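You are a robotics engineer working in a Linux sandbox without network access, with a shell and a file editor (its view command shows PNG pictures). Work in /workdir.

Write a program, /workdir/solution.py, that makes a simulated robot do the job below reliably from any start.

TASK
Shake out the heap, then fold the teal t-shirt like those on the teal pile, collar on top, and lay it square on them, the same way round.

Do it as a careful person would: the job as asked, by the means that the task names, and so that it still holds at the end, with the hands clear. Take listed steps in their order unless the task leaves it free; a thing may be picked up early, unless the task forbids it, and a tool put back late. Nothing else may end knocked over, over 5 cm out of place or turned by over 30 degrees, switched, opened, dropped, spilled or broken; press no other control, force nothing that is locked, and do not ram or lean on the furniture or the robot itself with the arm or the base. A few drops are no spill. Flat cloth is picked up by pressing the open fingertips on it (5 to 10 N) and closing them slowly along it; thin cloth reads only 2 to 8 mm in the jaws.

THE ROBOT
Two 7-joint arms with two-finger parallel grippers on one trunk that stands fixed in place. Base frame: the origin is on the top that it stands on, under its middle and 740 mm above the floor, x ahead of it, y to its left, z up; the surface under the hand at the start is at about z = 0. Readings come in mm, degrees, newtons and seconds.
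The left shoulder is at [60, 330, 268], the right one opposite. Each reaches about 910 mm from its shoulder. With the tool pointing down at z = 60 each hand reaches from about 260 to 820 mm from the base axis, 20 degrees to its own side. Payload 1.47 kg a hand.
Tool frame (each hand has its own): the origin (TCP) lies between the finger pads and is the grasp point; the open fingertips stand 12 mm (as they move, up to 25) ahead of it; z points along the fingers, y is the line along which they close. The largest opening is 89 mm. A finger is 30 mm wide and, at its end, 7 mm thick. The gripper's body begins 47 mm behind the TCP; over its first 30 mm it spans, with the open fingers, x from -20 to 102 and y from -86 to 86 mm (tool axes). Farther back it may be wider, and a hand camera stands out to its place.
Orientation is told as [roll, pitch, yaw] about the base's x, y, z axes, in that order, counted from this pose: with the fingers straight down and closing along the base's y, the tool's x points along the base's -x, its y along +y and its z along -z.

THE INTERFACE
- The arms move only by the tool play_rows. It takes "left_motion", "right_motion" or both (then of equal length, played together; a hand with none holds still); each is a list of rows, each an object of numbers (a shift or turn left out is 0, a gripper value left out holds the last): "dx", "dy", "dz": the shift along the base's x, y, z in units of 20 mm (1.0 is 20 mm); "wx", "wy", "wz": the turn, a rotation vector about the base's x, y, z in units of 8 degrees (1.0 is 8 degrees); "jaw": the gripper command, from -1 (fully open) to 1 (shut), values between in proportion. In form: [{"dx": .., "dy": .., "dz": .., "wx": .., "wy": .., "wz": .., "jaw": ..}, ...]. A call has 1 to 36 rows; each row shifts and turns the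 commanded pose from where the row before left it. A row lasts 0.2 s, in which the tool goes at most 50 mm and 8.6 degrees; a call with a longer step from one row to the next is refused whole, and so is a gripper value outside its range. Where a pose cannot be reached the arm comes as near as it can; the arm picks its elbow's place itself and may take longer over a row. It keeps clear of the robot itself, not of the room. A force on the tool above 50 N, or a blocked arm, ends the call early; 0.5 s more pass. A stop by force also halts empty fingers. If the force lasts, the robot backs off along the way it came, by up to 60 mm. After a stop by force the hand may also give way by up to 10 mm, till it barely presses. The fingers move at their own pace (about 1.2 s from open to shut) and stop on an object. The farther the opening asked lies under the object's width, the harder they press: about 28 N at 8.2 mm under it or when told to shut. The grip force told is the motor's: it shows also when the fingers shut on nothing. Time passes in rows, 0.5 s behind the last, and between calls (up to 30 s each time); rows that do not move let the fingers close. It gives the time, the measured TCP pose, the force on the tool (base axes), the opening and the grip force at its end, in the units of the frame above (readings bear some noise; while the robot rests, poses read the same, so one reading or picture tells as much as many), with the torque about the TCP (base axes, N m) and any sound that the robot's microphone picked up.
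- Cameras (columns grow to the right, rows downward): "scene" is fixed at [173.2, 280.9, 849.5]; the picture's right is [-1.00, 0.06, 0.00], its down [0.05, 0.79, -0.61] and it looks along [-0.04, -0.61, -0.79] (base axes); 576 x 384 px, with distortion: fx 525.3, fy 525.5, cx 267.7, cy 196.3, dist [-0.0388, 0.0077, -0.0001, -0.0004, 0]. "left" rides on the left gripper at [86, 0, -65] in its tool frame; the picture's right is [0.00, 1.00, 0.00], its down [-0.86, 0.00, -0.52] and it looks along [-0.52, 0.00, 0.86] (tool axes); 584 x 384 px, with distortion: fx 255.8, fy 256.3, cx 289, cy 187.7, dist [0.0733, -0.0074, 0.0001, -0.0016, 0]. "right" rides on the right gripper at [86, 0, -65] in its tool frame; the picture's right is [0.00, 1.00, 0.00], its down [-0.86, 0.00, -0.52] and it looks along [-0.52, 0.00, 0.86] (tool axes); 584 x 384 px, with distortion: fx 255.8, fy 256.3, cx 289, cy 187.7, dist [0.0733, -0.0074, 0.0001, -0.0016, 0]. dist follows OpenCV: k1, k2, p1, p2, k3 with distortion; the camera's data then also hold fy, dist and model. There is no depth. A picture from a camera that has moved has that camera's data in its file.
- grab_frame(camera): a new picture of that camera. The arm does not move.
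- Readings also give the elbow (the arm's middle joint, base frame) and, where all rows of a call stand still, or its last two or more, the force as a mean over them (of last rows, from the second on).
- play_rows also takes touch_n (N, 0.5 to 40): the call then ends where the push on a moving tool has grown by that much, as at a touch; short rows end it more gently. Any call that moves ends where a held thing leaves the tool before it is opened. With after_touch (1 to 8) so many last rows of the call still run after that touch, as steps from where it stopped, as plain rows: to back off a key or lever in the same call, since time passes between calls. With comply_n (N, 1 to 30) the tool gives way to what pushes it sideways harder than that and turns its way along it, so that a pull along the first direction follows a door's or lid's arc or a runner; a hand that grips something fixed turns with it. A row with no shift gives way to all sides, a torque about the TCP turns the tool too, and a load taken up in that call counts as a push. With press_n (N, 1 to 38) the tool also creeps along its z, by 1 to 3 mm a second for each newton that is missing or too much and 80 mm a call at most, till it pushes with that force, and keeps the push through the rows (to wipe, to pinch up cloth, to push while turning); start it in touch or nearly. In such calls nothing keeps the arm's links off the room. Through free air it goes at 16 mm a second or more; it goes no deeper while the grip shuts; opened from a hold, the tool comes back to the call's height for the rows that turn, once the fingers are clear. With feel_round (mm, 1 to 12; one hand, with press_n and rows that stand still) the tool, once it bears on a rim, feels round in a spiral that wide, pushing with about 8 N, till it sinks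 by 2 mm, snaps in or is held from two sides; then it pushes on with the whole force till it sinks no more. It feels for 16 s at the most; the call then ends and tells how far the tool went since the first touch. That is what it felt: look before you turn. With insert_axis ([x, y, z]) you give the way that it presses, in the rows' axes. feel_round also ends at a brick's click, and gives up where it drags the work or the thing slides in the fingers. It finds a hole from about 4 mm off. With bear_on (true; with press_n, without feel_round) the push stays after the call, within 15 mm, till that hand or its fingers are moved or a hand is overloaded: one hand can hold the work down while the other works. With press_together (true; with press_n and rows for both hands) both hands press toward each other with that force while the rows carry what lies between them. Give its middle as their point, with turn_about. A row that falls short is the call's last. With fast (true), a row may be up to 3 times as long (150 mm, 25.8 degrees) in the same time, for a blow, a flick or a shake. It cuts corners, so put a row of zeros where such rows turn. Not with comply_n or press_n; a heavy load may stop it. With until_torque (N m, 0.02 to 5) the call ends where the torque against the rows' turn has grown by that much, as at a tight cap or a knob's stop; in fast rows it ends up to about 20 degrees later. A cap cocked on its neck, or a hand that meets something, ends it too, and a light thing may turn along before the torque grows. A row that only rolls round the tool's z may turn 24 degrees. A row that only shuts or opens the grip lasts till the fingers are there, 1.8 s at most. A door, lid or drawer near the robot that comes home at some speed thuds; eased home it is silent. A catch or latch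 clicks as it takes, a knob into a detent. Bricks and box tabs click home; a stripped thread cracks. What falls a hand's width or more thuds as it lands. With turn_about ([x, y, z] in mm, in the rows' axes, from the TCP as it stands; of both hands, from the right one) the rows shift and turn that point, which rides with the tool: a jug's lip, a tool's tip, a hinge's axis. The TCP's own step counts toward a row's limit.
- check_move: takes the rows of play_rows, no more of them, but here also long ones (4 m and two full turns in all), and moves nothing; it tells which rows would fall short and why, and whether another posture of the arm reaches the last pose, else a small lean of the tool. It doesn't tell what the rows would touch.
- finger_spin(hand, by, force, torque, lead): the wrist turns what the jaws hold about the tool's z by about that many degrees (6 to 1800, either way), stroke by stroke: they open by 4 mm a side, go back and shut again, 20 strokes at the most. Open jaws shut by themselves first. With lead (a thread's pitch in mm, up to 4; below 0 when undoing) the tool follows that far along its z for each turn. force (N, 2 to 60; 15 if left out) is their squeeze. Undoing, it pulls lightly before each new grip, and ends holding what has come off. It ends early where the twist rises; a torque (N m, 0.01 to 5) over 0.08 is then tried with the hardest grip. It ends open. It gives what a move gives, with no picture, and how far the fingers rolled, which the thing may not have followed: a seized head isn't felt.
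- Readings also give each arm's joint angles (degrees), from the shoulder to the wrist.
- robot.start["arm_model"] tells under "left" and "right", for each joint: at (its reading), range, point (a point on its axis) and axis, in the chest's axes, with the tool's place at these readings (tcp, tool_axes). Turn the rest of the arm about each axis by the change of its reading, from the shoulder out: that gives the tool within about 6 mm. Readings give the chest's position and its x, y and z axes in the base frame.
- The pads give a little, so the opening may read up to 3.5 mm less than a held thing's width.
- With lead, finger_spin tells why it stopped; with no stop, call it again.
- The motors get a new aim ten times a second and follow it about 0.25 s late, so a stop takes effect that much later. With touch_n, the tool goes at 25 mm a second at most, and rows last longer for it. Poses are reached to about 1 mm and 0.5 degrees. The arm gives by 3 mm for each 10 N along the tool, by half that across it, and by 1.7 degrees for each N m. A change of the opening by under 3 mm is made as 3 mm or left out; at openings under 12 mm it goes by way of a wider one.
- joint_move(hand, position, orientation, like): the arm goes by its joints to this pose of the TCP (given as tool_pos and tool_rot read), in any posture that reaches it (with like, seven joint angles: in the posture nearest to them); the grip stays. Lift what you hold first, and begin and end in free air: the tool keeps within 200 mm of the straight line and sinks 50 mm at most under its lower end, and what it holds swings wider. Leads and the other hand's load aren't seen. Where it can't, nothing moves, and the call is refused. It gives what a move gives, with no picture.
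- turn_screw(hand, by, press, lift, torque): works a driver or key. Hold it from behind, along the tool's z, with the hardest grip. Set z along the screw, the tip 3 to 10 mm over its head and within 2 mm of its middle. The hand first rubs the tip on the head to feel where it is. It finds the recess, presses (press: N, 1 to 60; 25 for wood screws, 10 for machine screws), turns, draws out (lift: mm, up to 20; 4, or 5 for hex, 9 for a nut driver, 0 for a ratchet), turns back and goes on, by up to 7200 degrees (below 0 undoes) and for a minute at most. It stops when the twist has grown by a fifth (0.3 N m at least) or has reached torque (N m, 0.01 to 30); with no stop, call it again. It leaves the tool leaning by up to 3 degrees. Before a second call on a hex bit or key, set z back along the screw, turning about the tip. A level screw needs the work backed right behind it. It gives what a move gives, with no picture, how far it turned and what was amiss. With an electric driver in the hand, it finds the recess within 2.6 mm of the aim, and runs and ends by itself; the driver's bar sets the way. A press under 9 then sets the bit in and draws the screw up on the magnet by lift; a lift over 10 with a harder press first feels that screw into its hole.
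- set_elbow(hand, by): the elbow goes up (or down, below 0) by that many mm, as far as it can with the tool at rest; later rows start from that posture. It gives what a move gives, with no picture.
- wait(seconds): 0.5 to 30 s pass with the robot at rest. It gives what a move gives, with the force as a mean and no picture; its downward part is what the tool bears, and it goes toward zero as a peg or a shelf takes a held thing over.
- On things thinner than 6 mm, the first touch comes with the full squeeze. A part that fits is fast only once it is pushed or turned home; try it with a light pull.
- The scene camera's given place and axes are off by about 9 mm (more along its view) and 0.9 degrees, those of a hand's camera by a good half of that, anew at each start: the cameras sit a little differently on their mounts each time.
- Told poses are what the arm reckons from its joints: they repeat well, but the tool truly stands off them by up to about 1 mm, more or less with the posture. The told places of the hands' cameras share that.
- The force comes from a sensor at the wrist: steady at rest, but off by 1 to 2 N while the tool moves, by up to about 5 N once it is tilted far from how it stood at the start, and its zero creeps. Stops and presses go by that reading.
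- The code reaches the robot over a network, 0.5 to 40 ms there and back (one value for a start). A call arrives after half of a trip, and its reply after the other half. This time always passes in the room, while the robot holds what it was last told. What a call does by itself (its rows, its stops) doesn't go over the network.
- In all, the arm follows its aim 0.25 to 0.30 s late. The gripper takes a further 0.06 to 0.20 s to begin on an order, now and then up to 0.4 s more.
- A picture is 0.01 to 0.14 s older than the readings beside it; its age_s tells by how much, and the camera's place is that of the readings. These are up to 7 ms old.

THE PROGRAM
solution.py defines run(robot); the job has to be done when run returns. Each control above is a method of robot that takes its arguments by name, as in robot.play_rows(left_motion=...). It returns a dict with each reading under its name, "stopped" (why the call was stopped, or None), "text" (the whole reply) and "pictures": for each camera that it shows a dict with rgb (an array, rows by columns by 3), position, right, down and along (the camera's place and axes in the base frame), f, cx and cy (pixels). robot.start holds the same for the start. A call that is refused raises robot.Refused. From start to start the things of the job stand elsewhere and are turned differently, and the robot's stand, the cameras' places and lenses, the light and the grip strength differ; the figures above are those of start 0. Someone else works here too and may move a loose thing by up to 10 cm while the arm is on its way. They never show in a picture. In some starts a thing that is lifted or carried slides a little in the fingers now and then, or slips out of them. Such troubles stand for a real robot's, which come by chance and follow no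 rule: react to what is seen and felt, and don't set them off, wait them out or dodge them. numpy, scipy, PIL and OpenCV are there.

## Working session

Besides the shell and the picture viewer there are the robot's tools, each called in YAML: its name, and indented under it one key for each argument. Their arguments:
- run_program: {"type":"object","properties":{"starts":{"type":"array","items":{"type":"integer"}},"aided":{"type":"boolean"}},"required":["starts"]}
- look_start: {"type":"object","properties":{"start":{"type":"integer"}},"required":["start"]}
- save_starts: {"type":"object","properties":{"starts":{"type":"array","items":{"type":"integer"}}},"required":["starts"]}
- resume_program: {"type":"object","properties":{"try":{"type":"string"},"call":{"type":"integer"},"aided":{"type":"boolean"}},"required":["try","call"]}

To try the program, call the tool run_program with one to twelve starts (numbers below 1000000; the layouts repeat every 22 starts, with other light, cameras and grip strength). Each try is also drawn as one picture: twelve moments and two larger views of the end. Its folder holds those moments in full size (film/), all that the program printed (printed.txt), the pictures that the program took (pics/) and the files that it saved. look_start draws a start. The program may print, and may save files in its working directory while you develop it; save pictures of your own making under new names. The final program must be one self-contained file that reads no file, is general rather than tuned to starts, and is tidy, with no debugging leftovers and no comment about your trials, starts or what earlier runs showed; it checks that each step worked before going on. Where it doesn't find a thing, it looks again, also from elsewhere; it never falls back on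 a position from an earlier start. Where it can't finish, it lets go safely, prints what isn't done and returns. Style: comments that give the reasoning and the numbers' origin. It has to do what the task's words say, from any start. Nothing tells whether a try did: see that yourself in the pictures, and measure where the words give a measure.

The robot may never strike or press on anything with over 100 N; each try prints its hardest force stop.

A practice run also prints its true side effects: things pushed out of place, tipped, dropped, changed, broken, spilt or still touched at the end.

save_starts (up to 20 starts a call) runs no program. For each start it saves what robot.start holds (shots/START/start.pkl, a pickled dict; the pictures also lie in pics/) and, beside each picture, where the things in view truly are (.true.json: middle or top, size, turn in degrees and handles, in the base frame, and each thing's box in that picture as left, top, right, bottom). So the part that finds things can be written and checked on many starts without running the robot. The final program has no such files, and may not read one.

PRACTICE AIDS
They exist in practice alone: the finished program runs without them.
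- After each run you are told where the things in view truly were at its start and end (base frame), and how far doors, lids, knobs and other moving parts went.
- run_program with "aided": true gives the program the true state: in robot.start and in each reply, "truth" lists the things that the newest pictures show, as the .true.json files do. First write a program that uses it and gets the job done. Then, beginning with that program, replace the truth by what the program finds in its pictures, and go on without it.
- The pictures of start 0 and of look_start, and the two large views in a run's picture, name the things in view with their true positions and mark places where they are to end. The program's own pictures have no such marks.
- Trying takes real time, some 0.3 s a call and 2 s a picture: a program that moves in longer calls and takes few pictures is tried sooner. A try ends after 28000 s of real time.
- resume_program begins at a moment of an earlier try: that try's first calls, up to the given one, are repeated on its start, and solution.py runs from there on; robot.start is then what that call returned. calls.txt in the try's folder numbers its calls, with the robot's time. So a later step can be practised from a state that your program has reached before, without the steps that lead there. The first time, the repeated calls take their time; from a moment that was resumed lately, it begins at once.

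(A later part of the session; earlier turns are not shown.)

```bash
cd /workdir/dev; cat d_cell.py
```

```text
from c_shape import *


def looking_down(p, yaw):
    """The hand's camera looks 31 degrees off the fingers, so this lean sets it straight down."""
    return Pose(p, yaw, -31 * way(yaw))


def ready(hand):
    return Pose([300, 270 * SIDE[hand], 290], 90 * SIDE[hand])


def overhead(hand):
    return looking_down([280, 170 * SIDE[hand], 530], 90 * SIDE[hand])


class Grip:
    """Where to pinch, along which heading the jaws shut, by how many degrees that may be off, and from what opening."""

    def __init__(self, xy, across, play, opening=56.0):
        self.xy, self.across, self.play, self.opening = np.array(xy, float), across, play, opening


class Cell:
    """The work place, and the looks and grips that all steps use."""

    def __init__(self, robot):
        self.robot, self.arms = robot, Arms(robot)
        self.mount = {h: np.zeros(6) for h in HANDS}
        self.far, self.pile = None, None
        self.held = []

    def picture(self, hand):
        reply = self.robot.grab_frame(camera=hand)
        note("look", reply["pictures"][hand], reply.get("truth"), self.mount[hand])
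        return reply["pictures"][hand]

    def look(self, hand):
        return View(self.picture(hand), self.mount[hand])

    def survey(self):
        arms, points = self.arms, []
        arms.swing("right", ready("right").but(by=[0, -100, 100]))
        for hand in HANDS:
            s, pictures = SIDE[hand], [self.robot.start["pictures"][hand]]
            arms.swing(hand, looking_down([380, 160 * s, 420], 30 * s))
            pictures.append(self.picture(hand))
            for pose in (Pose([330, 20 * s, 380], 90 * s, (20, -31 * s)), overhead(hand), looking_down([380, 100 * s, 420], 150 * s)):
                arms.go({hand: pose})
                pictures.append(self.picture(hand))
            self.mount[hand], shared = mount_error(pictures)
            points.append(shared)
            arms.go({hand: ready(hand).but(by=[0, 60 * s, 60])})
        x, _, z = np.vstack(points).T
        feet = (x - 0.57 * z)[(z > 15) & (z < 270) & (x > 380)]
        self.far = np.median(feet)
        note("survey", self.mount["left"], self.mount["right"], self.far, len(feet))

    def pile_view(self):
        above = np.array([260.0, -520.0]) if self.pile is None else np.clip(self.pile.middle, [200, -540], [320, -440])
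        self.arms.go({"right": [looking_down([330, -400, 390], -190), looking_down(at(above + [0, 40], 380), -270)]})
        return self.look("right")

    def find_pile(self, z=38.0):
        plan = self.pile_view().plan(z)
        for mask in patches(shirts(plan), 30000):
            print_ = places(yellow(plan) & mask)
            block = Block(mask, 0)
            if len(print_) > 300 and block.filled > 0.88:
                self.pile = Block(mask, heading(block.middle - print_.mean(0)))
                note("pile", self.pile, print_.mean(0))
                return self.pile
        raise Trouble("the pile isn't seen")

    def sight(self, hand, unsure=None):
        """The shirt as a hand sees it from where it is."""
        view = self.look(hand)
        plan = view.plan(5.0)
        known = (MAP_X < self.far + 12) & ~self.pile.mask(14) & (plan.sum(2) > 0)
        shown = known.copy()
        other = self.arms.pose[OTHER[hand]]
        for centre, radius in zip(other.points(BALLS[:, :3]), BALLS[:, 3]):
            if centre[2] < view.at[2] - 100:
                scale = view.at[2] / (view.at[2] - centre[2])
                known &= ~disc(view.at + scale * (centre - view.at), 1.25 * scale * radius)
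        found = patches(shirts(plan * shown[..., None]), 6000)
        if not found:
            raise Trouble("the shirt isn't seen")
        print_ = places(yellow(plan) & ndi.binary_erosion(found[0], iterations=3))
        return Sight(found[0], known if unsure is None else known & ~unsure, print_)

    def roomy(self, pose, opening):
        """Whether the gripper's body clears the table and the leaflets."""
        wide = 44 + opening / 2
        x, _, z = pose.points([[-20, wide, -47], [-20, -wide, -47], [20, wide, -47], [20, -wide, -47], [102, 30, -47],
                               [102, -30, -47], [15, opening / 2 + 8, 22], [-15, opening / 2 + 8, 22],
                               [15, -opening / 2 - 8, 22], [-15, -opening / 2 - 8, 22]]).T
        return z[:6].min() > 14 and (x - 0.57 * np.maximum(z, 0)).max() < self.far - 5

    def pinch_poses(self, hand, grip, yaw_wanted):
        """The tool poses for a grip with their costs, the most natural first."""
        foot, found = self.arms.foot[hand], []
        reach, easy_yaw = norm(grip.xy - foot), heading(grip.xy - foot) + 180 * SIDE[hand]
        for half, off, tilt in itertools.product(range(-4, 5), np.unique(grip.play * np.linspace(-1, 1, 5)),
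                                                 (0, 12, -12, 22, -22, 32, -32)):
            yaw = grip.across - 90 + 180 * half + off
            if abs(yaw - easy_yaw) > 158:
                continue
            lean = np.radians(abs(tilt))
            pose = Pose(at(grip.xy, 10 + 21 * np.cos(lean) + 15 * np.sin(lean)), yaw, tilt * way(yaw))
            wrist = norm(pose.back(269).p[:2] - foot)
            if 185 < wrist < 720 and wrist > min(reach - 30, 330) and self.roomy(pose, grip.opening):
                found.append((abs(yaw - yaw_wanted) / 70 + abs(off) / 20 + abs(tilt) / 14 + max(0, 225 - wrist) / 15, pose))
        return sorted(found, key=lambda option: option[0])

    def plan_pinch(self, grips, yaws, then):
        """Poses for the grips from which the paths that then(poses) gives can be gone, or None."""
        options = [self.pinch_poses(h, g, yaws[h])[:16] for h, g in grips.items()]
        tried = 0
        for choice in sorted(itertools.product(*options), key=lambda c: sum(cost for cost, _ in c)):
            poses = dict(self.arms.pose, **{h: pose for h, (_, pose) in zip(grips, choice)})
            if hands_apart(*poses.values()) < 15:
                continue
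            after = then(poses)
            if not after:
                continue
            paths = {h: (approach(poses[h]) if h in grips else [poses[h]] * 2) + after[h] for h in after}
            if self.arms.can(paths):
                return {h: poses[h] for h in grips}
            tried += 1
            if tried == 10:
                break
        return None

    def pinch(self, poses, grips):
        note("pinch", poses)
        self.arms.go({h: approach(p) for h, p in poses.items()}, {h: grips[h].opening for h in poses})
        self.arms.play({h: [{}, {}, {"jaw": 1}, {}] for h in poses}, press_n=5)
        self.held += list(poses)
        self.check_grips()

    def check_grips(self):
        empty = [h for h in self.held if self.arms.gap(h) < 1.2]
        if empty:
            raise Trouble(f"the {empty[0]} hand holds no cloth")

    def let_go(self, hands, opening=48.0):
        self.arms.fingers({h: max(opening, self.arms.gap(h)) for h in hands})
        self.held = [h for h in self.held if h not in hands]

    def withdraw(self, goals):
        """Takes empty hands up and out of the work to these poses."""
        arms = self.arms
        for out in (90, 40):
            paths = {h: [arms.pose[h].back(out), arms.pose[h].toward(goal, 0.5).but(z=max(220, arms.pose[h].p[2])), goal]
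                     for h, goal in goals.items()}
            if arms.can(paths) and arms.move(paths):
                return
        for h in sorted(goals, key=lambda h: norm(arms.pose[h].p[:2] - arms.foot[h])):
            outward = at(unit(arms.pose[h].p[:2] - arms.foot[h]), 0)
            for step in (120 * UP, 90 * outward + 90 * UP, 90 * outward + 30 * UP, 40 * UP):
                if arms.pose[h].p[2] < 130 and arms.can({h: arms.pose[h].but(by=step)}):
                    arms.move({h: arms.pose[h].but(by=step)})
            if not arms.swing(h, ready(h)):
                raise Trouble(f"the {h} arm can't get clear")
        arms.go(goals)


def approach(pose):
    return [pose.back(130), pose]
```

```bash
cd /workdir/dev; cat e_job.py
```

```text
from d_cell import *

HALF = 112.0
HANG_Z = 535.0


def on_side(u, v, side):
    return np.array([side * u, v], float)


def corner_grip(tip, outward):
    return Grip(tip - 20 * outward, heading(outward) + 90, 40, 52)


class Job(Cell):
    def __init__(self, robot):
        super().__init__(robot)
        self.matcher = Matcher()
        self.line = None
        self.towel_home = None
        self.flap_on_top = False

    # ---- the towel
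    def find_towel(self, near):
        found = patches(orange(self.look("left").plan(25.0)) & disc(near, 260), 5000)
        return places(found[0]).mean(0) if found else None

    def move_towel(self, source, goal):
        arms, grasp = self.arms, Pose(at(source, 36), 90)
        arms.go({"left": [grasp.but(z=200), grasp.but(z=90), grasp]}, {"left": OPEN})
        arms.fingers({"left": 0})
        ends = [grasp.but(p=at(p - [30, 0], 130)) for p in (source, goal)]
        arms.go({"left": ends + [grasp.but(p=at(goal, 70)), grasp.but(p=at(goal, 42))]})
        arms.fingers({"left": OPEN})
        arms.go({"left": grasp.but(p=at(goal, 170))})

    def clear_towel(self):
        self.arms.go({"left": overhead("left"), "right": ready("right")})
        self.towel_home = self.find_towel([self.far - 100, 0])
        self.parking = np.array([self.far - 130, 460])
        note("towel", self.towel_home)
        self.move_towel(self.towel_home, self.parking)

    def return_towel(self):
        self.withdraw({"left": looking_down(at(self.parking + [0, -20], 330), 90), "right": ready("right")})
        self.move_towel(self.find_towel(self.parking), self.towel_home)
        self.arms.go({"left": overhead("left")})
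        note("towel back", self.find_towel(self.towel_home), self.towel_home)

    # ---- shaking out
    def shake(self):
        self.arms.play({h: [{"dz": -4}, {"dz": 4}] * 3 + [{}] for h in self.held}, fast=True)
        self.check_grips()

    def trail_path(self, hand, pose):
        s, x = SIDE[hand], min(300, self.far - 170)
        return [pose.back(60), Pose([x, 0.5 * pose.p[1], 330], 90 * s, (0, -10 * s)), Pose([x, -40 * s, 660], 90 * s, (0, -50 * s))]

    def trail(self):
        """Shakes the shirt by one hand and draws it out along the table."""
        arms, (hand,) = self.arms, self.held
        s, x = SIDE[hand], min(300, self.far - 170)
        aside = Pose([330, -380 * s, 400], -90 * s, (0, 20 * s))
        path = self.trail_path(hand, arms.pose[hand])
        self.withdraw({OTHER[hand]: aside})
        arms.go({hand: path})
        self.shake()
        arms.go({hand: [Pose([x, -200 * s, 560], 90 * s, (0, -50 * s)), Pose([x, 60 * s, 400], 90 * s, (0, -35 * s)),
                        Pose([x, 300 * s, 130], 90 * s, (0, -15 * s))]})
        self.line = None

    def hang_paths(self, poses, span=None):
        a, b = (poses[h].p[:2] for h in HANDS)
        span = max(norm(a - b), 245) if span is None else span
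        paths = {h: [poses[h].back(70)] for h in HANDS}
        for s, z in ((0.25, 210), (0.65, 360), (1, HANG_Z)):
            middle = (1 - s) * (a + b) / 2 + s * np.array([self.far - 45, self.centre_y()])
            half = ((1 - s) * norm(a - b) + s * span) / 2 * way(90 + (1 - s) * wrap(heading(a - b) - 90))
            for h in HANDS:
                paths[h].append(poses[h].toward(Pose(poses[h].p, 90 * SIDE[h]), s).but(p=at(middle + SIDE[h] * half, z)))
        return paths

    def centre_y(self):
        pile = places(self.pile.mask(0))
        return float(np.clip(pile[:, 1].max() + 262, 0, 30))

    def span(self):
        return norm(self.arms.pose["left"].p - self.arms.pose["right"].p)

    def hang(self):
        arms = self.arms
        arms.go(self.hang_paths(arms.pose))
        self.check_grips()
        apart = (610 - self.span()) / 2
        slack = arms.move({h: arms.pose[h].but(by=[0, SIDE[h] * apart, 0]) for h in HANDS}, step=5, touch_n=1.5)
        self.check_grips()
        if slack:
            raise Trouble("the shirt doesn't come taut")
        arms.go({h: arms.pose[h].but(by=[0, -SIDE[h] * 7, 0]) for h in HANDS})
        self.shake()

    def lay(self, depth, hem_hand=None):
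        arms, span = self.arms, self.span()
        depth = depth or (350 if span > 440 else 460)
        start = self.far - 20
        tilt = 0 if hem_hand is None else 22 * SIDE[hem_hand]
        for keep_off in (0, 15, 35, 60, 100, 150):
            y = {h: self.centre_y() + SIDE[h] * span / 2 + 0.4 * tilt for h in HANDS}
            least = max(np.interp(abs(y[h]), [150, 200, 222, 240, 260], [80, 82, 125, 200, 225]) - SIDE[h] * tilt for h in HANDS)
            end = max(least + keep_off, start - depth - 25)
            rest = max(0, depth - (start - end))
            paths = {}
            for h in HANDS:
                def pose(x, z, lean):
                    return Pose([x + SIDE[h] * tilt, y[h], z], 90 * SIDE[h], lean)
                lean = np.array([0, SIDE[h] * np.clip((250 - norm([end + SIDE[h] * tilt, y[h]] - arms.foot[h])) / 4.5, 0, 25)])
                paths[h] = [pose(start, depth + 5, (0, 0)), pose((start + end) / 2 - 12, (depth + rest) / 2 + 15, lean / 2),
                            pose(end + 8, rest + 50, lean), pose(end + 8, 42, lean)]
            if arms.can({h: p + [p[-1].back(90)] for h, p in paths.items()}):
                break
        else:
            raise Trouble("no room to lay the shirt down")
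        note("lay", span, depth, end, rest)
        arms.go(paths, step=36)
        self.check_grips()
        self.line = {h: arms.pose[h].p[:2] - [rest + 20, 0] for h in HANDS}
        self.slack = rest

    def look_down(self):
        hand = OTHER[self.held[0]] if self.held else "left"
        goals = {hand: overhead(hand)} if self.held else {"left": overhead("left"), "right": ready("right")}
        if any(norm(self.arms.pose[h].p - goal.p) > 5 for h, goal in goals.items()):
            self.withdraw(goals)
        unsure = None
        if self.line and self.slack > 30:
            unsure = MAP_X < max(p[0] for p in self.line.values()) + self.slack + 40
        return self.sight(hand, unsure)

    def pairs(self, sight, lie):
        """Holds that a lie offers, the best first: name, shirt points to pinch, depth of the hanging shirt."""
        kept = lie.crease()[HANDS.index(self.held[0])] if self.held else None
        sides = sorted((1, -1), key=lambda s: -lie.beyond(on_side(HALF, 240, s))[0, 0])
        for s in sides:
            yield "fold", [on_side(HALF, LENGTH - 22, s), on_side(HALF, 50, s)], HALF + CUFF_TOP[0]
        for s in sides:
            if kept is not None and norm(kept - on_side(*HEM, s)) < 90:
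                yield "side", [on_side(HALF, 50, s)], 400
            yield "side", [on_side(145, LENGTH - 22, s), on_side(HALF, 50, s)], 400
        for s in sides:
            if kept is not None and s * kept[0] > 40 and kept[1] < 220:
                yield "side", [on_side(145, LENGTH - 22, s)], min(s * kept[0], 230) + 250
        yield "hem", [on_side(150, LENGTH - 22, s) for s in sides], 450

    def try_pair(self, grips):
        """Pinches with one hand or both, so that both hold the shirt; says whether the arms could."""
        if len(grips) == 1:
            keeper = self.held[0]
            orders = [{OTHER[keeper]: grips[0]}]
        else:
            orders = [dict(zip(HANDS, order)) for order in (grips, grips[::-1])]
        for order in orders:
            xy = {h: order[h].xy if h in order else self.arms.pose[h].p[:2] for h in HANDS}
            turn = wrap(heading(xy["left"] - xy["right"]) - 90)
            if abs(turn) > 100 or norm(xy["left"] - xy["right"]) < 235:
                continue
            if len(order) == 2 and self.held:
                keeper = self.held[0]
                self.let_go([keeper])
                self.withdraw({keeper: ready(keeper)})
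            poses = self.plan_pinch(order, {h: 90 * SIDE[h] + turn for h in order}, self.hang_paths)
            if poses:
                self.pinch(poses, order)
                return True
        return False

    def take_known(self, sight, lie):
        for name, points, depth in self.pairs(sight, lie):
            if len(points) == 1 and not self.held:
                continue
            spots = [lie.spot(sight, uv) for uv in points]
            if any(xy is None for xy in spots):
                continue
            across = [heading(lie.direction(uv, [1, 0] if name != "hem" else [0, 1])) for uv in points]
            if self.try_pair([Grip(xy, a, 0 if name == "fold" else 40) for xy, a in zip(spots, across)]):
                note("hold", name, points)
                hem = [xy for uv, xy in zip(points, spots) if uv[1] > 400]
                nearest = min(HANDS, key=lambda h: norm(self.arms.pose[h].p[:2] - (hem or spots)[0]))
                self.hang()
                self.lay(depth, None if name == "hem" else nearest if hem else OTHER[nearest])
                self.let_go(self.held[:1] if name == "hem" else HANDS)
                self.flap_on_top = name == "fold" and lie.direction(points[0], [points[0][0], 0])[0] > 0.7
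                return True
        return False

    def take_corner(self, sight):
        """Takes the most promising corner with the free hand, or with the nearer one."""
        corners = sight.corners()
        if self.held:
            keeper = self.held[0]
            kept = self.arms.pose[keeper].p
            pull = 0.3 if self.line else 1.0
            corners.sort(key=lambda c: -(pull * norm(at(c[0], 0) - kept) + 70 * min(c[2], 1.2) + (0.6 * c[0][0] if self.line else 0)))
            note("corners", [(np.round(c[0]).tolist(), round(c[2], 2)) for c in corners])
            for tip, outward, _ in corners[:3]:
                if self.try_pair([corner_grip(tip, outward)]):
                    self.hang()
                    self.lay(None)
                    self.let_go([keeper])
                    return
            self.put_down()
        middle = places(sight.mask).mean(0)
        corners.sort(key=lambda c: -(norm(c[0] - middle) + 70 * min(c[2], 1.2)))
        for tip, outward, _ in corners[:6]:
            for hand in HANDS if tip[1] > -170 else HANDS[::-1]:
                grips = {hand: corner_grip(tip, outward)}
                poses = self.plan_pinch(grips, {hand: 90 * SIDE[hand]}, lambda p: {hand: self.trail_path(hand, p[hand])[:2]})
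                if poses:
                    self.pinch(poses, grips)
                    return self.trail()
        raise Trouble("no corner of the shirt is in reach")

    def put_down(self):
        """Lowers whatever the hands hold and lets go of it."""
        arms = self.arms
        low = {h: arms.pose[h].but(z=70) for h in self.held if arms.pose[h].p[2] > 100 and arms.gap(h) > 1.2}
        for pose in low.values():
            pose.p[0] = np.clip(pose.p[0], 240, self.far - 130)
            pose.p[1] = np.clip(pose.p[1], -200, 260)
            pose.lean *= 0
        if low and arms.can(low):
            arms.move(low)
        self.let_go(HANDS)
        self.withdraw({h: ready(h) for h in HANDS})

    def first_fold_done(self, sight, lie):
        ends = lie.crease()
        note("first fold?", ends.tolist(), sight.printed, self.flap_on_top)
        return (self.flap_on_top and sight.printed < 150 and lie.match > 0.88 and ends[0, 0] * ends[1, 0] > 0
                and np.abs(np.abs(ends[:, 0]) - HALF).max() < 30)

    def spread(self):
        for _ in range(9):
            try:
                sight = self.look_down()
                lie = self.matcher.fit(sight, *self.line.values()) if self.line else None
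                note("lie", sight, lie)
                if lie and self.first_fold_done(sight, lie):
                    return sight, lie
                self.flap_on_top = False
                if not (lie and lie.match > 0.8 and self.take_known(sight, lie)):
                    self.take_corner(sight)
            except Trouble as why:
                note("trouble", why)
                self.line, self.flap_on_top = None, False
                self.put_down()
        raise Trouble("the shirt didn't come to lie open")

    # ---- folding
    def both(self, x, z, lean_x=0.0):
        """Both hands on a line across the table, as far apart as they are, each leaning clear of its own column."""
        poses = {}
        for h in HANDS:
            xy = np.array([x, self.centre_y() + SIDE[h] * self.span() / 2])
            lean = np.clip((250 - norm(xy - self.arms.foot[h])) / 4.5, 0, 25)
            poses[h] = Pose(at(xy, z), 90 * SIDE[h], (lean_x, SIDE[h] * lean))
        return poses

    def fold_sides(self, turn_z=234.0):
        near = min(190.0, self.far - 265)
        marks = [(near + 160, 385), (near, turn_z), (near + 50, turn_z - 55), (near + 180, 62, -20), (near + 203, 38, -25)]
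        self.arms.go({h: [self.both(*m)[h] for m in marks] for h in HANDS}, step=26)
        self.check_grips()
        self.let_go(HANDS, 30)
        self.line = None
        return self.block(90)

    def block(self, lengthwise):
        sight = self.look_down()
        block = Block(sight.mask, lengthwise)
        if len(sight.print_) > 300 and block.frame[:, 0] @ (sight.print_.mean(0) - block.middle) < 0 and block.size[0] > 350:
            block = Block(sight.mask, lengthwise - 180)
        block.print_ = (sight.print_.mean(0) - block.middle) @ block.frame if len(sight.print_) > 300 else None
        note("block", block, block.print_, len(sight.print_))
        return block

    def fold_in_half(self, strip):
        collar, ahead = at(strip.frame[:, 0], 0), strip.print_[0] - 84

        def paths(poses):
            marks = ((0, 45), (50, 140), (150, 250), (225, 285), (225, 255), (195, 225), (100, 212), (-70, 62), (-90, 40))
            return {h: [poses[h].but(z=z, by=a * collar) for a, z in marks] for h in HANDS}

        spots = [strip.point(ahead, aside * (strip.size[1] / 2 - 22)) for aside in (1, -1)]
        choices = [dict(zip(HANDS, (Grip(xy, strip.heading, 0, 50) for xy in order))) for order in (spots, spots[::-1])]
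        for grips in choices:
            poses = self.plan_pinch(grips, {h: 90 * SIDE[h] for h in HANDS}, paths)
            if poses:
                break
        else:
            raise Trouble("the arms can't make the half fold")
        self.pinch(poses, grips)
        self.arms.go(paths(poses), step=26)
        self.check_grips()
        self.let_go(HANDS, 30)
        return self.block(strip.heading)

    def carry(self, packet):
        arms, pile, top = self.arms, self.pile, 41.0
        grips = {"right": Grip(packet.point(22 - packet.size[0] / 2, 0), packet.heading, 0, 56)}
        foot, edge = arms.foot["right"], -pile.size[0] / 2

        def paths(poses):
            a = poses["right"]
            easy = heading(pile.middle - foot) - 180
            b = a.spun(easy + wrap(a.yaw + pile.heading - packet.heading - easy))
            lift = [a.but(p=at(packet.point(s - packet.size[0] / 2, 0), z)) for s, z in ((24, 50), (80, 150), (170, 260), (200, 335))]
            way_round = [lift[-1].p[:2], [330, -150], [340, -300], pile.point(edge + 340, 0)]
            run = np.linspace(0, 3, 13)
            round_ = np.c_[[np.interp(run, range(4), c) for c in np.transpose(way_round)]].T
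            over = [a.spun(a.yaw + s / 3 * (b.yaw - a.yaw)).but(p=at(xy, 335)) for s, xy in zip(run[1:], round_[1:])]
            down = [b.but(p=at(pile.point(edge + s, 0), top + z)) for s, z in ((340, 235), (160, 85), (40, 60), (12, 36))]
            wrists = np.array([p.back(269).p[:2] for p in down])
            if norm(wrists - foot).min() < 185 or wrists[:, 1].min() < min(-590, pile.middle[1] - 70):
                return None
            return {"right": lift + over + down + [down[-1].back(70)]}

        arms.go({"left": Pose([300, 430, 400], 90)})
        poses = self.plan_pinch(grips, {"right": -90}, paths)
        if not poses:
            raise Trouble("the arm can't carry the shirt")
        self.pinch(poses, grips)
        path = paths(poses)["right"]
        arms.go({"right": path[:-5]}, step=35)
        self.check_grips()
        self.picture("right")
        note("scene", self.robot)
        arms.go({"right": path[-5:-1]}, step=22)
        self.let_go(["right"], 36)
        arms.go({"right": [path[-1], path[-1].but(z=280)]})
        plan = self.pile_view().plan(58.0)
        note("result", [Block(m, pile.heading) for m in patches(shirts(plan), 30000)], pile)
        note("scene", self.robot)


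def run(robot):
    job = Job(robot)
    note("job", job)
    try:
        job.survey()
        job.find_pile()
        job.clear_towel()
        job.carry(job.half_fold(job.second_fold(*job.spread())))
    except Trouble as why:
        print("Not done:", why)
        job.put_down()
    job.return_towel()
```

```bash
cd /workdir/dev; cat dbg.py mock.py t_mock2.py story.py after.sh gaps.py slab.py show.py; cat old/exp_021.py; cat old/exp_022.py; cat ../solution.py; ls ../runs | tail -60
```

```text
import time, pickle, os, sys, numpy as np
import a_base
np.set_printoptions(suppress=True,precision=1,linewidth=170,legacy='1.25')
T0=time.time(); N=[0]; TRUTH=[None]; LOG=[None]; JOB=[None]
def note(tag,*a):
    if LOG[0] is None: LOG[0]=open('log.txt','w',buffering=1)
    f=LOG[0]
    if tag in('play','swing'):
        l=a[0].reply
        print(f"[{time.time()-T0:.0f}|{l['clock']}|c{a[0].robot._n-1}] {tag}",*a[1:],file=f)
        for h in('left','right'): print('    ',h[0],a[0].measured(h),'F',l[h+'_contact_force'],'gap',l[h+'_finger_gap'],l[h+'_grip_force'],[round(x) for x in l[h+'_joint angles']],file=f)
        ex=[x for x in l['text'].split('\n') if not x.startswith(('left_','right_','chest','clock','left joints','right joints','stops so far'))]
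        if ex and not 'changed by as much' in ex[0]: print('  !! ',ex,file=f)
    elif tag=='job': JOB[0]=a[0]
    elif tag=='scene':
        r=a[0].grab_frame(camera='scene'); note('look',r['pictures']['scene'],r.get('truth'),np.zeros(6))
    elif tag=='look':
        N[0]+=1; TRUTH[0]=a[1]
        pickle.dump((a[0],a[1],a[2]),open(f'v{N[0]:03d}.pkl','wb'))
        t=[t for t in a[1] or [] if t['name']=='teal t-shirt']
        j=JOB[0]
        print('look',N[0],f'c{j.robot._n-1}' if j else '',*( [np.array(t[0]['own_corners']).astype(int).tolist(),'neck',t[0]['neck'],t[0]['lies_open']] if t else []),file=f)
        if j: pickle.dump({k:v for k,v in j.__dict__.items() if k not in('robot','arms','matcher')}|{'pose':j.arms.pose},open(f's{N[0]:03d}.pkl','wb'))
    elif tag=='lie':
        s,l=a
        pickle.dump((np.packbits(s.mask),np.packbits(s.known),s.printed,None if l is None else (l.numbers,l.match)),open(f'l{N[0]:03d}.pkl','wb'))
        print('# lie','area',int(s.mask.sum()*4/1000),'print',s.printed,*([l.numbers,round(l.match,3),l.crease().astype(int).tolist()] if l else []),file=f)
    else: print('#',tag,*[round(float(x),2) if isinstance(x,float) else x for x in a],file=f)
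def start_no(): return int(os.getcwd().split('start')[-1].split('_')[0])
a_base.HOOK[0]=note
def restore(robot,run,look):
    """The job as it stood at that look of that run."""
    import e_job
    st=pickle.load(open(f'/workdir/shots/{int(run.split("start")[1])%22}/start.pkl','rb'))
    robot.start={**st,**robot.wait(seconds=0.5)}
    job=e_job.Job(robot); d=pickle.load(open(f'/workdir/runs/{run}/s{look:03d}.pkl','rb'))
    job.arms.pose=d.pop('pose'); job.__dict__.update(d); note('job',job); N[0]=look-1
    return job
"""A stand-in robot that only follows rows and replays saved pictures: catches crashes before a real try."""
import sys,pickle,os,numpy as np
sys.path.insert(0,'/workdir/dev')
from a_base import *
class Mock:
    class Refused(Exception): pass
    def __init__(s,start,pics):
        s.start=pickle.load(open(f'/workdir/shots/{start}/start.pkl','rb')); s.r={k:v for k,v in s.start.items() if k not in('pictures','arm_model')}; s.r['stopped']=None; s.r['text']=''; s._n=0; s.pics=list(pics)
        s.R={h:Rotation.from_euler('xyz',s.r[h+'_tool_rot'],degrees=True) for h in HANDS}
    def play_rows(s,**k):
        s._n+=1; r=dict(s.r); r['stopped']=None
        ls=[len(k[h+'_motion']) for h in HANDS if h+'_motion' in k]; assert len(set(ls))==1 and 1<=ls[0]<=36,ls
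        for h in HANDS:
            rows=k.get(h+'_motion',[])
            if 'touch_n' in k: rows=rows[:4]; r['stopped']='changed by as much'
            for w in rows:
                d=20*np.array([w.get(x,0) for x in('dx','dy','dz')]); t=8*np.array([w.get(x,0) for x in('wx','wy','wz')]); m=3 if k.get('fast') else 1
                assert norm(d)<=50*m and norm(t)<=8.6*m,(d,t)
                r[h+'_tool_pos']=list(r[h+'_tool_pos']+d); s.R[h]=Rotation.from_rotvec(t,degrees=True)*s.R[h]
                if 'jaw' in w: r[h+'_finger_gap']=max(4.5,(1-w['jaw'])/2*OPEN)
            r[h+'_tool_rot']=list(s.R[h].as_euler('xyz',degrees=True))
        r['clock']=round(r['clock']+.2*ls[0]+.55,1); s.r=r; return r
    def joint_move(s,hand,position,orientation,like):
        s._n+=1; s.r=dict(s.r); s.r[hand+'_tool_pos']=position; s.r[hand+'_tool_rot']=orientation; s.R[hand]=Rotation.from_euler('xyz',orientation,degrees=True); return s.r
    def check_move(s,**k): s._n+=1; return {'text':'every row is in reach'}
    def grab_frame(s,camera):
        s._n+=1; p=pickle.load(open(s.pics.pop(0) if len(s.pics)>1 else s.pics[0],'rb')); return {'pictures':{camera:p[0]},'truth':p[1]}
    def wait(s,seconds): s._n+=1; return s.r
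import sys,os,traceback
os.chdir('/tmp/m'); sys.path.insert(0,'/workdir/dev'); sys.path.insert(0,'/workdir')
import dbg,mock,solution
r='/workdir/runs/'
R=mock.Mock(int(sys.argv[1]),[r+a+'.pkl' for a in sys.argv[2:]]); solution.run(R); print(R.r['clock'])
"""story.py run starts  -> one row of overhead views per start, with the fitted lie drawn"""
import sys,glob,pickle,cv2,numpy as np,re,os
sys.path.insert(0,'/workdir/dev')
import vis
from c_shape import *
args=sys.argv[1:]
def opt(k,d):
    if k in args:
        i=args.index(k); v=args[i+1]; del args[i:i+2]; return v
    return d
s=float(opt('-s',2)); cols=int(opt('-c',5)); first=int(opt('-f',11)); last=int(opt('-l',999)); X=(-20,560); Y=(-350,370)
ims=[];lab=[]
for st in args[1].split(','):
    d=f'/workdir/runs/{args[0]}_start{st}'
    log=open(d+'/log.txt').read()
    for f in sorted(glob.glob(d+'/l0*.pkl')):
        n=int(f[-7:-4])
        if not first<=n<=last: continue
        c,t,m=pickle.load(open(f'{d}/v{n:03d}.pkl','rb')); V=View(c,m); c=dict(c,position=V.at,right=V.axes[0],down=V.axes[1],along=V.axes[2])
        im=vis.ortho(c,5,X,Y,s,False); im=np.clip(255*(im/max(60,np.percentile(im,85)*1.1))**.7,0,255).astype(np.uint8)
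        P=lambda p:(int((Y[1]-p[1])/s),int((X[1]-p[0])/s))
        _,_,pr,l=pickle.load(open(f,'rb'))
        if l:
            lie=Lie(*l[0])
            for p in lie.place(EDGE)[::2]: cv2.circle(im,P(p),0,(255,255,255) if l[1]>.8 else (0,0,0),-1)
        for q in t or []:
            if q['name']=='teal t-shirt':
                for k,p in enumerate(q['own_corners']+[q['neck']]): cv2.circle(im,P(p),4,[(0,0,255),(0,0,255),(255,0,255),(255,0,255),(0,255,255)][k],1)
        seg=re.split(r'\nlook %d '%n,log)[1].split('\nlook ')[0]
        for mm in re.finditer(r'# pinch (.*)',seg):
            for h,v in re.findall(r"'(left|right)': <\[([^\]]*)\]",mm.group(1)):
                cv2.drawMarker(im,P([float(x) for x in v.split()]),(0,255,0) if h=='left' else (255,128,0),cv2.MARKER_TILTED_CROSS,10,2)
        act=' '.join(re.findall(r'# hold (\w+)',seg)+['T']*seg.count('# trouble'))
        ims.append(im); lab.append(f'{st}:{n} '+(f'{l[1]:.2f} ' if l else '')+act)
    while len(ims)%cols: ims.append(np.zeros_like(ims[0])); lab.append('')
vis.sheet(ims,cols,'/workdir/pics/a.png',labels=lab)
cd /workdir; date; d=$(ls -d runs/* | tail -1); grep '^#\|^look' $d/log.txt | cut -c1-160; grep -A2 "press_n" $d/log.txt | grep -o 'gap.\{5\}' | tr '\n' ' '; echo; python dev/show.py $(basename $d) $1 $2
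import re,sys,glob
for d in sorted(glob.glob(f'/workdir/runs/{sys.argv[1]}_start*'),key=lambda s:int(s.split('start')[-1])):
    log=open(d+'/log.txt').read(); out=[]
    for seg in re.split(r'\nlook ',log)[1:]:
        n=seg.split()[0]
        m=re.search(r"press_n.*\n.*gap ([\d.]+).*\n.*gap ([\d.]+)",seg)
        if m:
            l=re.search(r'# lay ([\d.]+)',seg)
            out.append(f"{n}:"+'/'.join(g if float(g)<20 else '-' for g in m.groups())+(f"@{float(l.group(1)):.0f}" if l else ''))
    print(d.split('start')[-1],' '.join(out))
import sys,glob,pickle
d=sorted(glob.glob('/workdir/runs/*'))[-1] if len(sys.argv)<2 else '/workdir/runs/'+sys.argv[1]
for f in sorted(glob.glob(d+'/v*.pkl')):
    t=pickle.load(open(f,'rb'))[1] or []
    print(f[-7:-4],[(q['centre'],q.get('yaw_deg',q.get('turn_deg',q.get('yaw')))) for q in t if q['name'].startswith('folded')])
import sys,glob,pickle,cv2,numpy as np
sys.path.insert(0,'/workdir/dev'); import vis
# show.py run [first] [cols]: raw pictures, brightened
d=glob.glob(f'/workdir/runs/{sys.argv[1]}*')[0]; first=int(sys.argv[2]) if len(sys.argv)>2 else 0
ims=[];lab=[]
for f in sorted(glob.glob(d+'/v*.pkl')):
    if int(f[-7:-4])<first: continue
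    p=pickle.load(open(f,'rb')); im=p[0]['rgb'][:,:,::-1].astype(float)
    ims.append(np.clip(255*(im/np.percentile(im,92))**.7,0,255).astype(np.uint8)); lab.append(f[-7:-4])
    print(f[-7:-4],[(t['centre'],t['top_z'],t['corners']) for t in p[1] or [] if t['name']=='teal t-shirt'])
vis.sheet(ims,int(sys.argv[3]) if len(sys.argv)>3 else 3,'/workdir/pics/a.png',labels=lab)
import sys; sys.path.insert(0,'/workdir/dev')
import dbg
from e_job import *
def tow(self, b, pile, L=125, lift=190):
    arms=self.arms
    spot=b.point(20-b.size[0]/2,0); end=pile.point(20-b.size[0]/2,0)
    p0=spot+L*way(b.heading); p3=end+L*way(pile.heading)
    c=np.array([p0,p0-200*way(b.heading),p3+230*way(pile.heading),p3])
    t=np.linspace(0,1,201)[:,None]
    P=(1-t)**3*c[0]+3*t*(1-t)**2*c[1]+3*t*t*(1-t)*c[2]+t**3*c[3]
    T=np.gradient(P,axis=0); T/=norm(T)[:,None]
    G=P+L*T; H=np.degrees(np.unwrap(np.arctan2(-T[:,1],-T[:,0])))
    s=np.r_[0,np.cumsum(norm(np.diff(G,axis=0)))]
    idx=[int(np.searchsorted(s,v)) for v in np.linspace(15,s[-1]-.01,22)]
    note('tow',np.c_[G,H,s][idx].round())
    grips = {"right": Grip(spot, b.heading, 0, 60)}
    def paths(poses):
        a = poses["right"]; p=[]
        for i in idx:
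            z=np.interp(s[i],[0,15,250,s[-1]-150,s[-1]-50,s[-1]],[45,55,lift,lift,140,76])
            q=a.spun(a.yaw+H[i]-H[0]).but(p=at(G[i],z))
            r=G[i]-arms.foot['right']
            need=np.degrees(np.arcsin(np.clip((235-norm(r))/269,-.35,.5)))
            lean=20*way(H[i]); excess=need-lean@(-unit(r))
            q.lean=lean-max(0,excess)*unit(r)
            p.append(q)
        return {"right": p+[p[-1].back(70)]}
    poses = self.plan_pinch(grips, {"right": -180}, paths)
    if not poses: raise Trouble("the arm can't carry the shirt")
    self.pinch(poses, grips)
    path = paths(poses)["right"]
    arms.go({"right": path[:11]}, step=20)
    self.picture("left")
    arms.go({"right": path[11:14]}, step=20); self.picture('left'); arms.go({'right': path[14:18]}, step=20)
    self.picture("left")
    arms.go({"right": path[18:-1]}, step=20)
    self.picture("left")
    self.let_go(["right"], 40)
    arms.go({"right": [path[-1], path[-1].but(z=280)]})
def run(robot):
    job=dbg.restore(robot,'018_start14',16)
    try:
        b=job.block(90); pile=job.pile
        job.arms.go({'left':Pose([380,110,400],90,(-3,-75))})
        tow(job,b,pile)
        job.arms.go({'left':ready('left')})
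        plan = job.pile_view().plan(58.0)
    except Trouble as e: print(e)
002_start1
004_start2
005_start9
006_start9
007_start5
007_start6
007_start9
008_start3
008_start6
008_start7
009_start0
009_start11
009_start14
009_start15
009_start16
009_start2
009_start21
009_start3
009_start5
009_start7
009_start8
009_start9
010_start0
010_start16
010_start2
010_start3
010_start5
010_start9
011_start2
012_start0
012_start16
012_start21
012_start3
012_start7
012_start9
013_start0
013_start10
013_start12
013_start14
013_start16
013_start2
013_start3
013_start5
013_start7
013_start9
014_start14
015_start9
016_start14
017_start14
018_start14
019_start14
020_start14
021_start14
022_start14
023_start14cat: old/exp_021.py: No such file or directory
cat: old/exp_022.py: No such file or directory
```

View /workdir/start0/pics/000_scene.png

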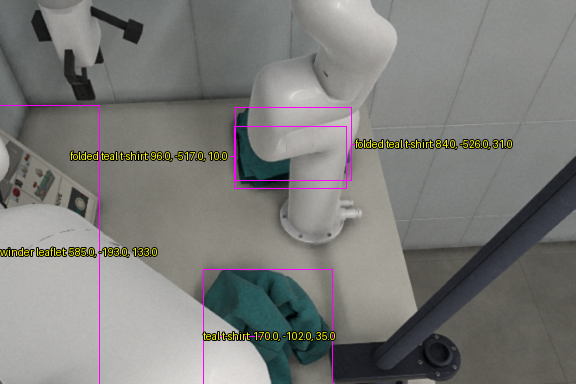

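```bash
cd /workdir; ls old; cat old/exp_022.py; cat solution.py | head -5; python dev/gaps.py 013; python dev/story.py 013 0,2,3,5,7 -s 3.2 -c 10
```

```text
bot.py
dev_013
dev_023
exp1.py
exp2.py
exp3.py
exp_021.py
exp_022.py
kin.py
import sys; sys.path.insert(0,'/workdir/dev')
import dbg
from e_job import *
def drag(self, spot, across, marks, opening=60, yaw=-180):
    arms=self.arms; d=way(across)
    grips = {"right": Grip(spot, across, 0, opening)}
    def paths(poses):
        a = poses["right"]
        p=[a.but(p=at(spot+s*d,z),lean=a.lean-l*d) for s,z,l in marks]
        return {"right": p+[p[-1].back(70)]}
    poses = self.plan_pinch(grips, {"right": yaw}, paths)
    if not poses: raise Trouble("the arm can't carry the shirt")
    self.pinch(poses, grips)
    path = paths(poses)["right"]
    arms.go({"right": path[:-2]}, step=20)
    v=self.picture("left")
    arms.go({"right": path[-2:-1]}, step=20)
    self.let_go(["right"], 40)
    arms.go({"right": [path[-1], path[-1].but(z=280)]})
def run(robot):
    job=dbg.restore(robot,'018_start14',16)
    try:
        b=job.block(90); pile=job.pile
        drag(job,b.point(0,b.size[1]/2-22),b.heading+90,[(10,45,0),(55,50,0),(60,42,0)])
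        b=job.block(90)
        drag(job,b.point(0,22-b.size[1]/2),b.heading-90,[(15,50,5),(110,125,15),(150,125,15),(170,42,15)])
        b=job.block(90)
    except Trouble as e: print(e)
import sys; sys.path.insert(0,'/workdir/dev')
import dbg
from e_job import *
def tow(self, b, pile, L=125, lift=190):
    arms=self.arms
0 11:7.1/- 12:6.9/5.6@424 13:-/5.2 14:8.0/- 15:7.6/6.9@427 16:8.0/6.4@474 17:7.1/4.8@359 18:4.1/4.3@397 19:4.1/4.1@498
2 11:6.4/- 12:6.4/4.8@491 13:3.9/4.8@377 14:2.8/- 15:2.8/4.8@513 16:6.7/4.8@508 17:5.9/3.9@327 18:5.3/- 19:4.8/6.7@413
3 11:-/7.3 12:7.7/6.8@356 13:7.3/4.8@357 14:3.5/4.8@389 15:3.5/8.4@420 16:4.0/7.9@367 17:6.4/- 18:5.9/5.9@541 19:6.4/4.8@408
5 11:7.2/- 12:6.7/6.7@413 13:7.2/6.4@292 14:3.5/- 15:3.2/4.9@472 16:4.9/4.9@506 17:4.9/6.7@352 18:5.2/- 19:5.2/4.3@464
7 11:6.9/- 12:6.3/6.9@431 13:3.9/4.8@297 14:3.9/4.8@345 15:-/3.6 16:3.6/3.6@484 17:3.6/4.5@384 18:4.5/4.5@399 19:4.8/3.3@397
9 11:7.6/- 12:7.3/4.9@446 13:4.1/4.3@415 14:4.3/4.1@413 15:3.5/3.5 16:5.1/5.1 17:-/4.1
10 11:6.5/- 12:6.5/7.1@447 13:4.1/7.1@331 14:4.8/4.4@411 15:4.1/6.1@412 16:4.1/4.1@416 17:4.1/- 18:4.1/6.8@507 19:4.1/6.5@426
12 11:-/7.3 12:5.9/6.8@350 13:5.1/5.1@338 14:4.3/4.9@347 15:4.3/6.5@331 16:4.3/5.7@375 17:4.3/3.5@475 18:3.5/3.5@284 19:3.5/4.3@508
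14 11:-/7.6 12:6.4/6.4@462 13:6.4/4.8@349 14:3.6/4.0@401 15:5.6/3.2
16 11:6.9/- 12:6.9/6.3@434 13:3.9/4.8@297 14:4.5/4.8@508 15:3.9/4.5@497 16:-/4.8 17:4.8/3.9@524 18:4.8/4.5@481 19:4.8/4.8@282
```

View /workdir/pics/a.png

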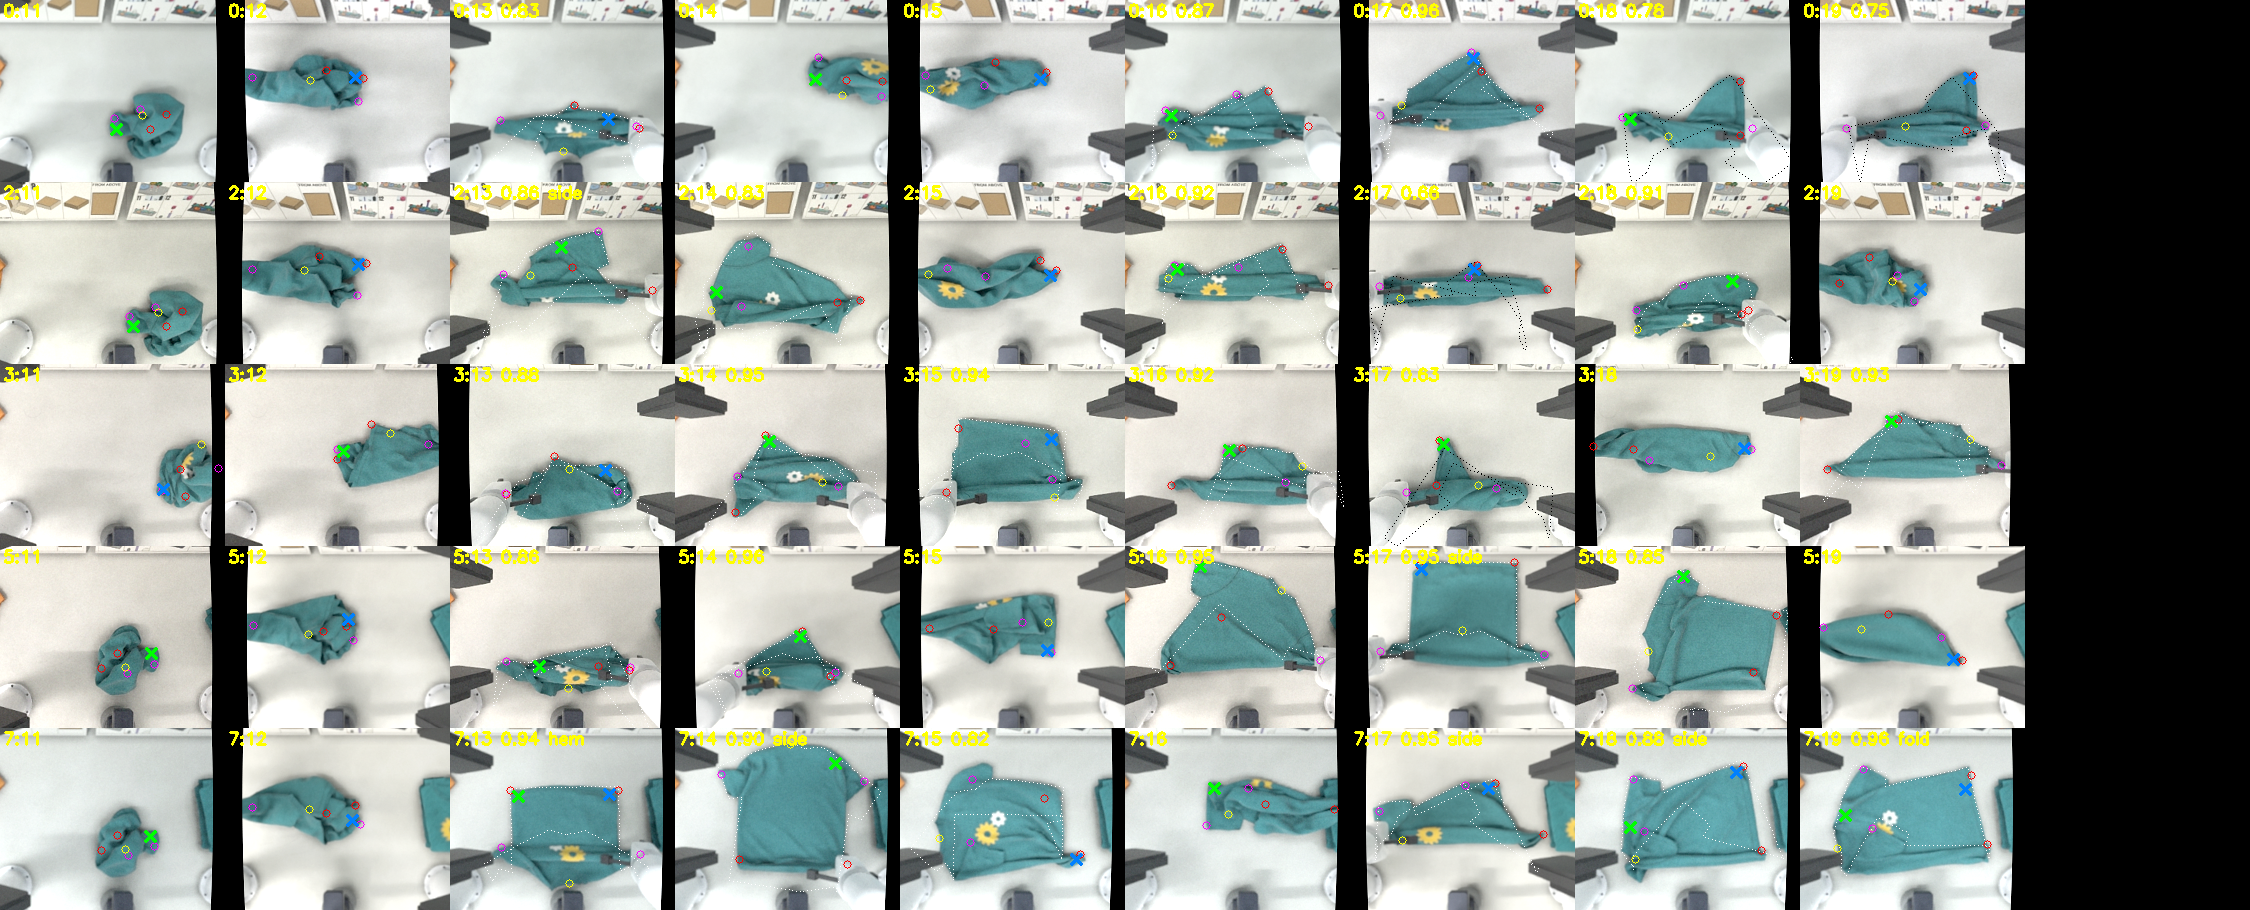

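```bash
cd /workdir; python dev/story.py 013 9,10,12,14,16 -s 3.2 -c 9; grep -h "trouble\|can:" runs/013_start*/log.txt | cut -c1-110 | sort | uniq -c | sort -rn | head -30
```

```text
    128 # can: hands too near
     10 # can: left hand would fall short: row 7 (row 7: the arm is stretched; short by 5.0 mm and 0.0 degrees; no cle
      2 # can: right hand would fall short: row 2, 3, 4, 5, 6, 10, 11 (row 2: joint 1, 7 at its end (1 is at the shoul
      2 # can: left hand would fall short: row 3 (row 3: the arm would meet the robot's body; short by 33.0 mm and 0.0
      1 # can: left hand would fall short: row 5 (row 5: the arm would meet the other arm; short by 10.0 mm and 0.0 de
      1 # can: left hand would fall short: row 3, 4 (row 3: the arm would meet the robot's body; short by 49.0 mm and 
      1 # can: left hand would fall short: row 3 (row 3: the arm would meet the robot's body; short by 30.0 mm and 0.0
      1 # can: left hand would fall short: row 3 (row 3: the arm would meet the robot's body; short by 27.0 mm and 0.0
      1 # can: left hand would fall short: row 2, 3, 4 (row 2: the arm would meet the other arm; short by 60.0 mm and 
```

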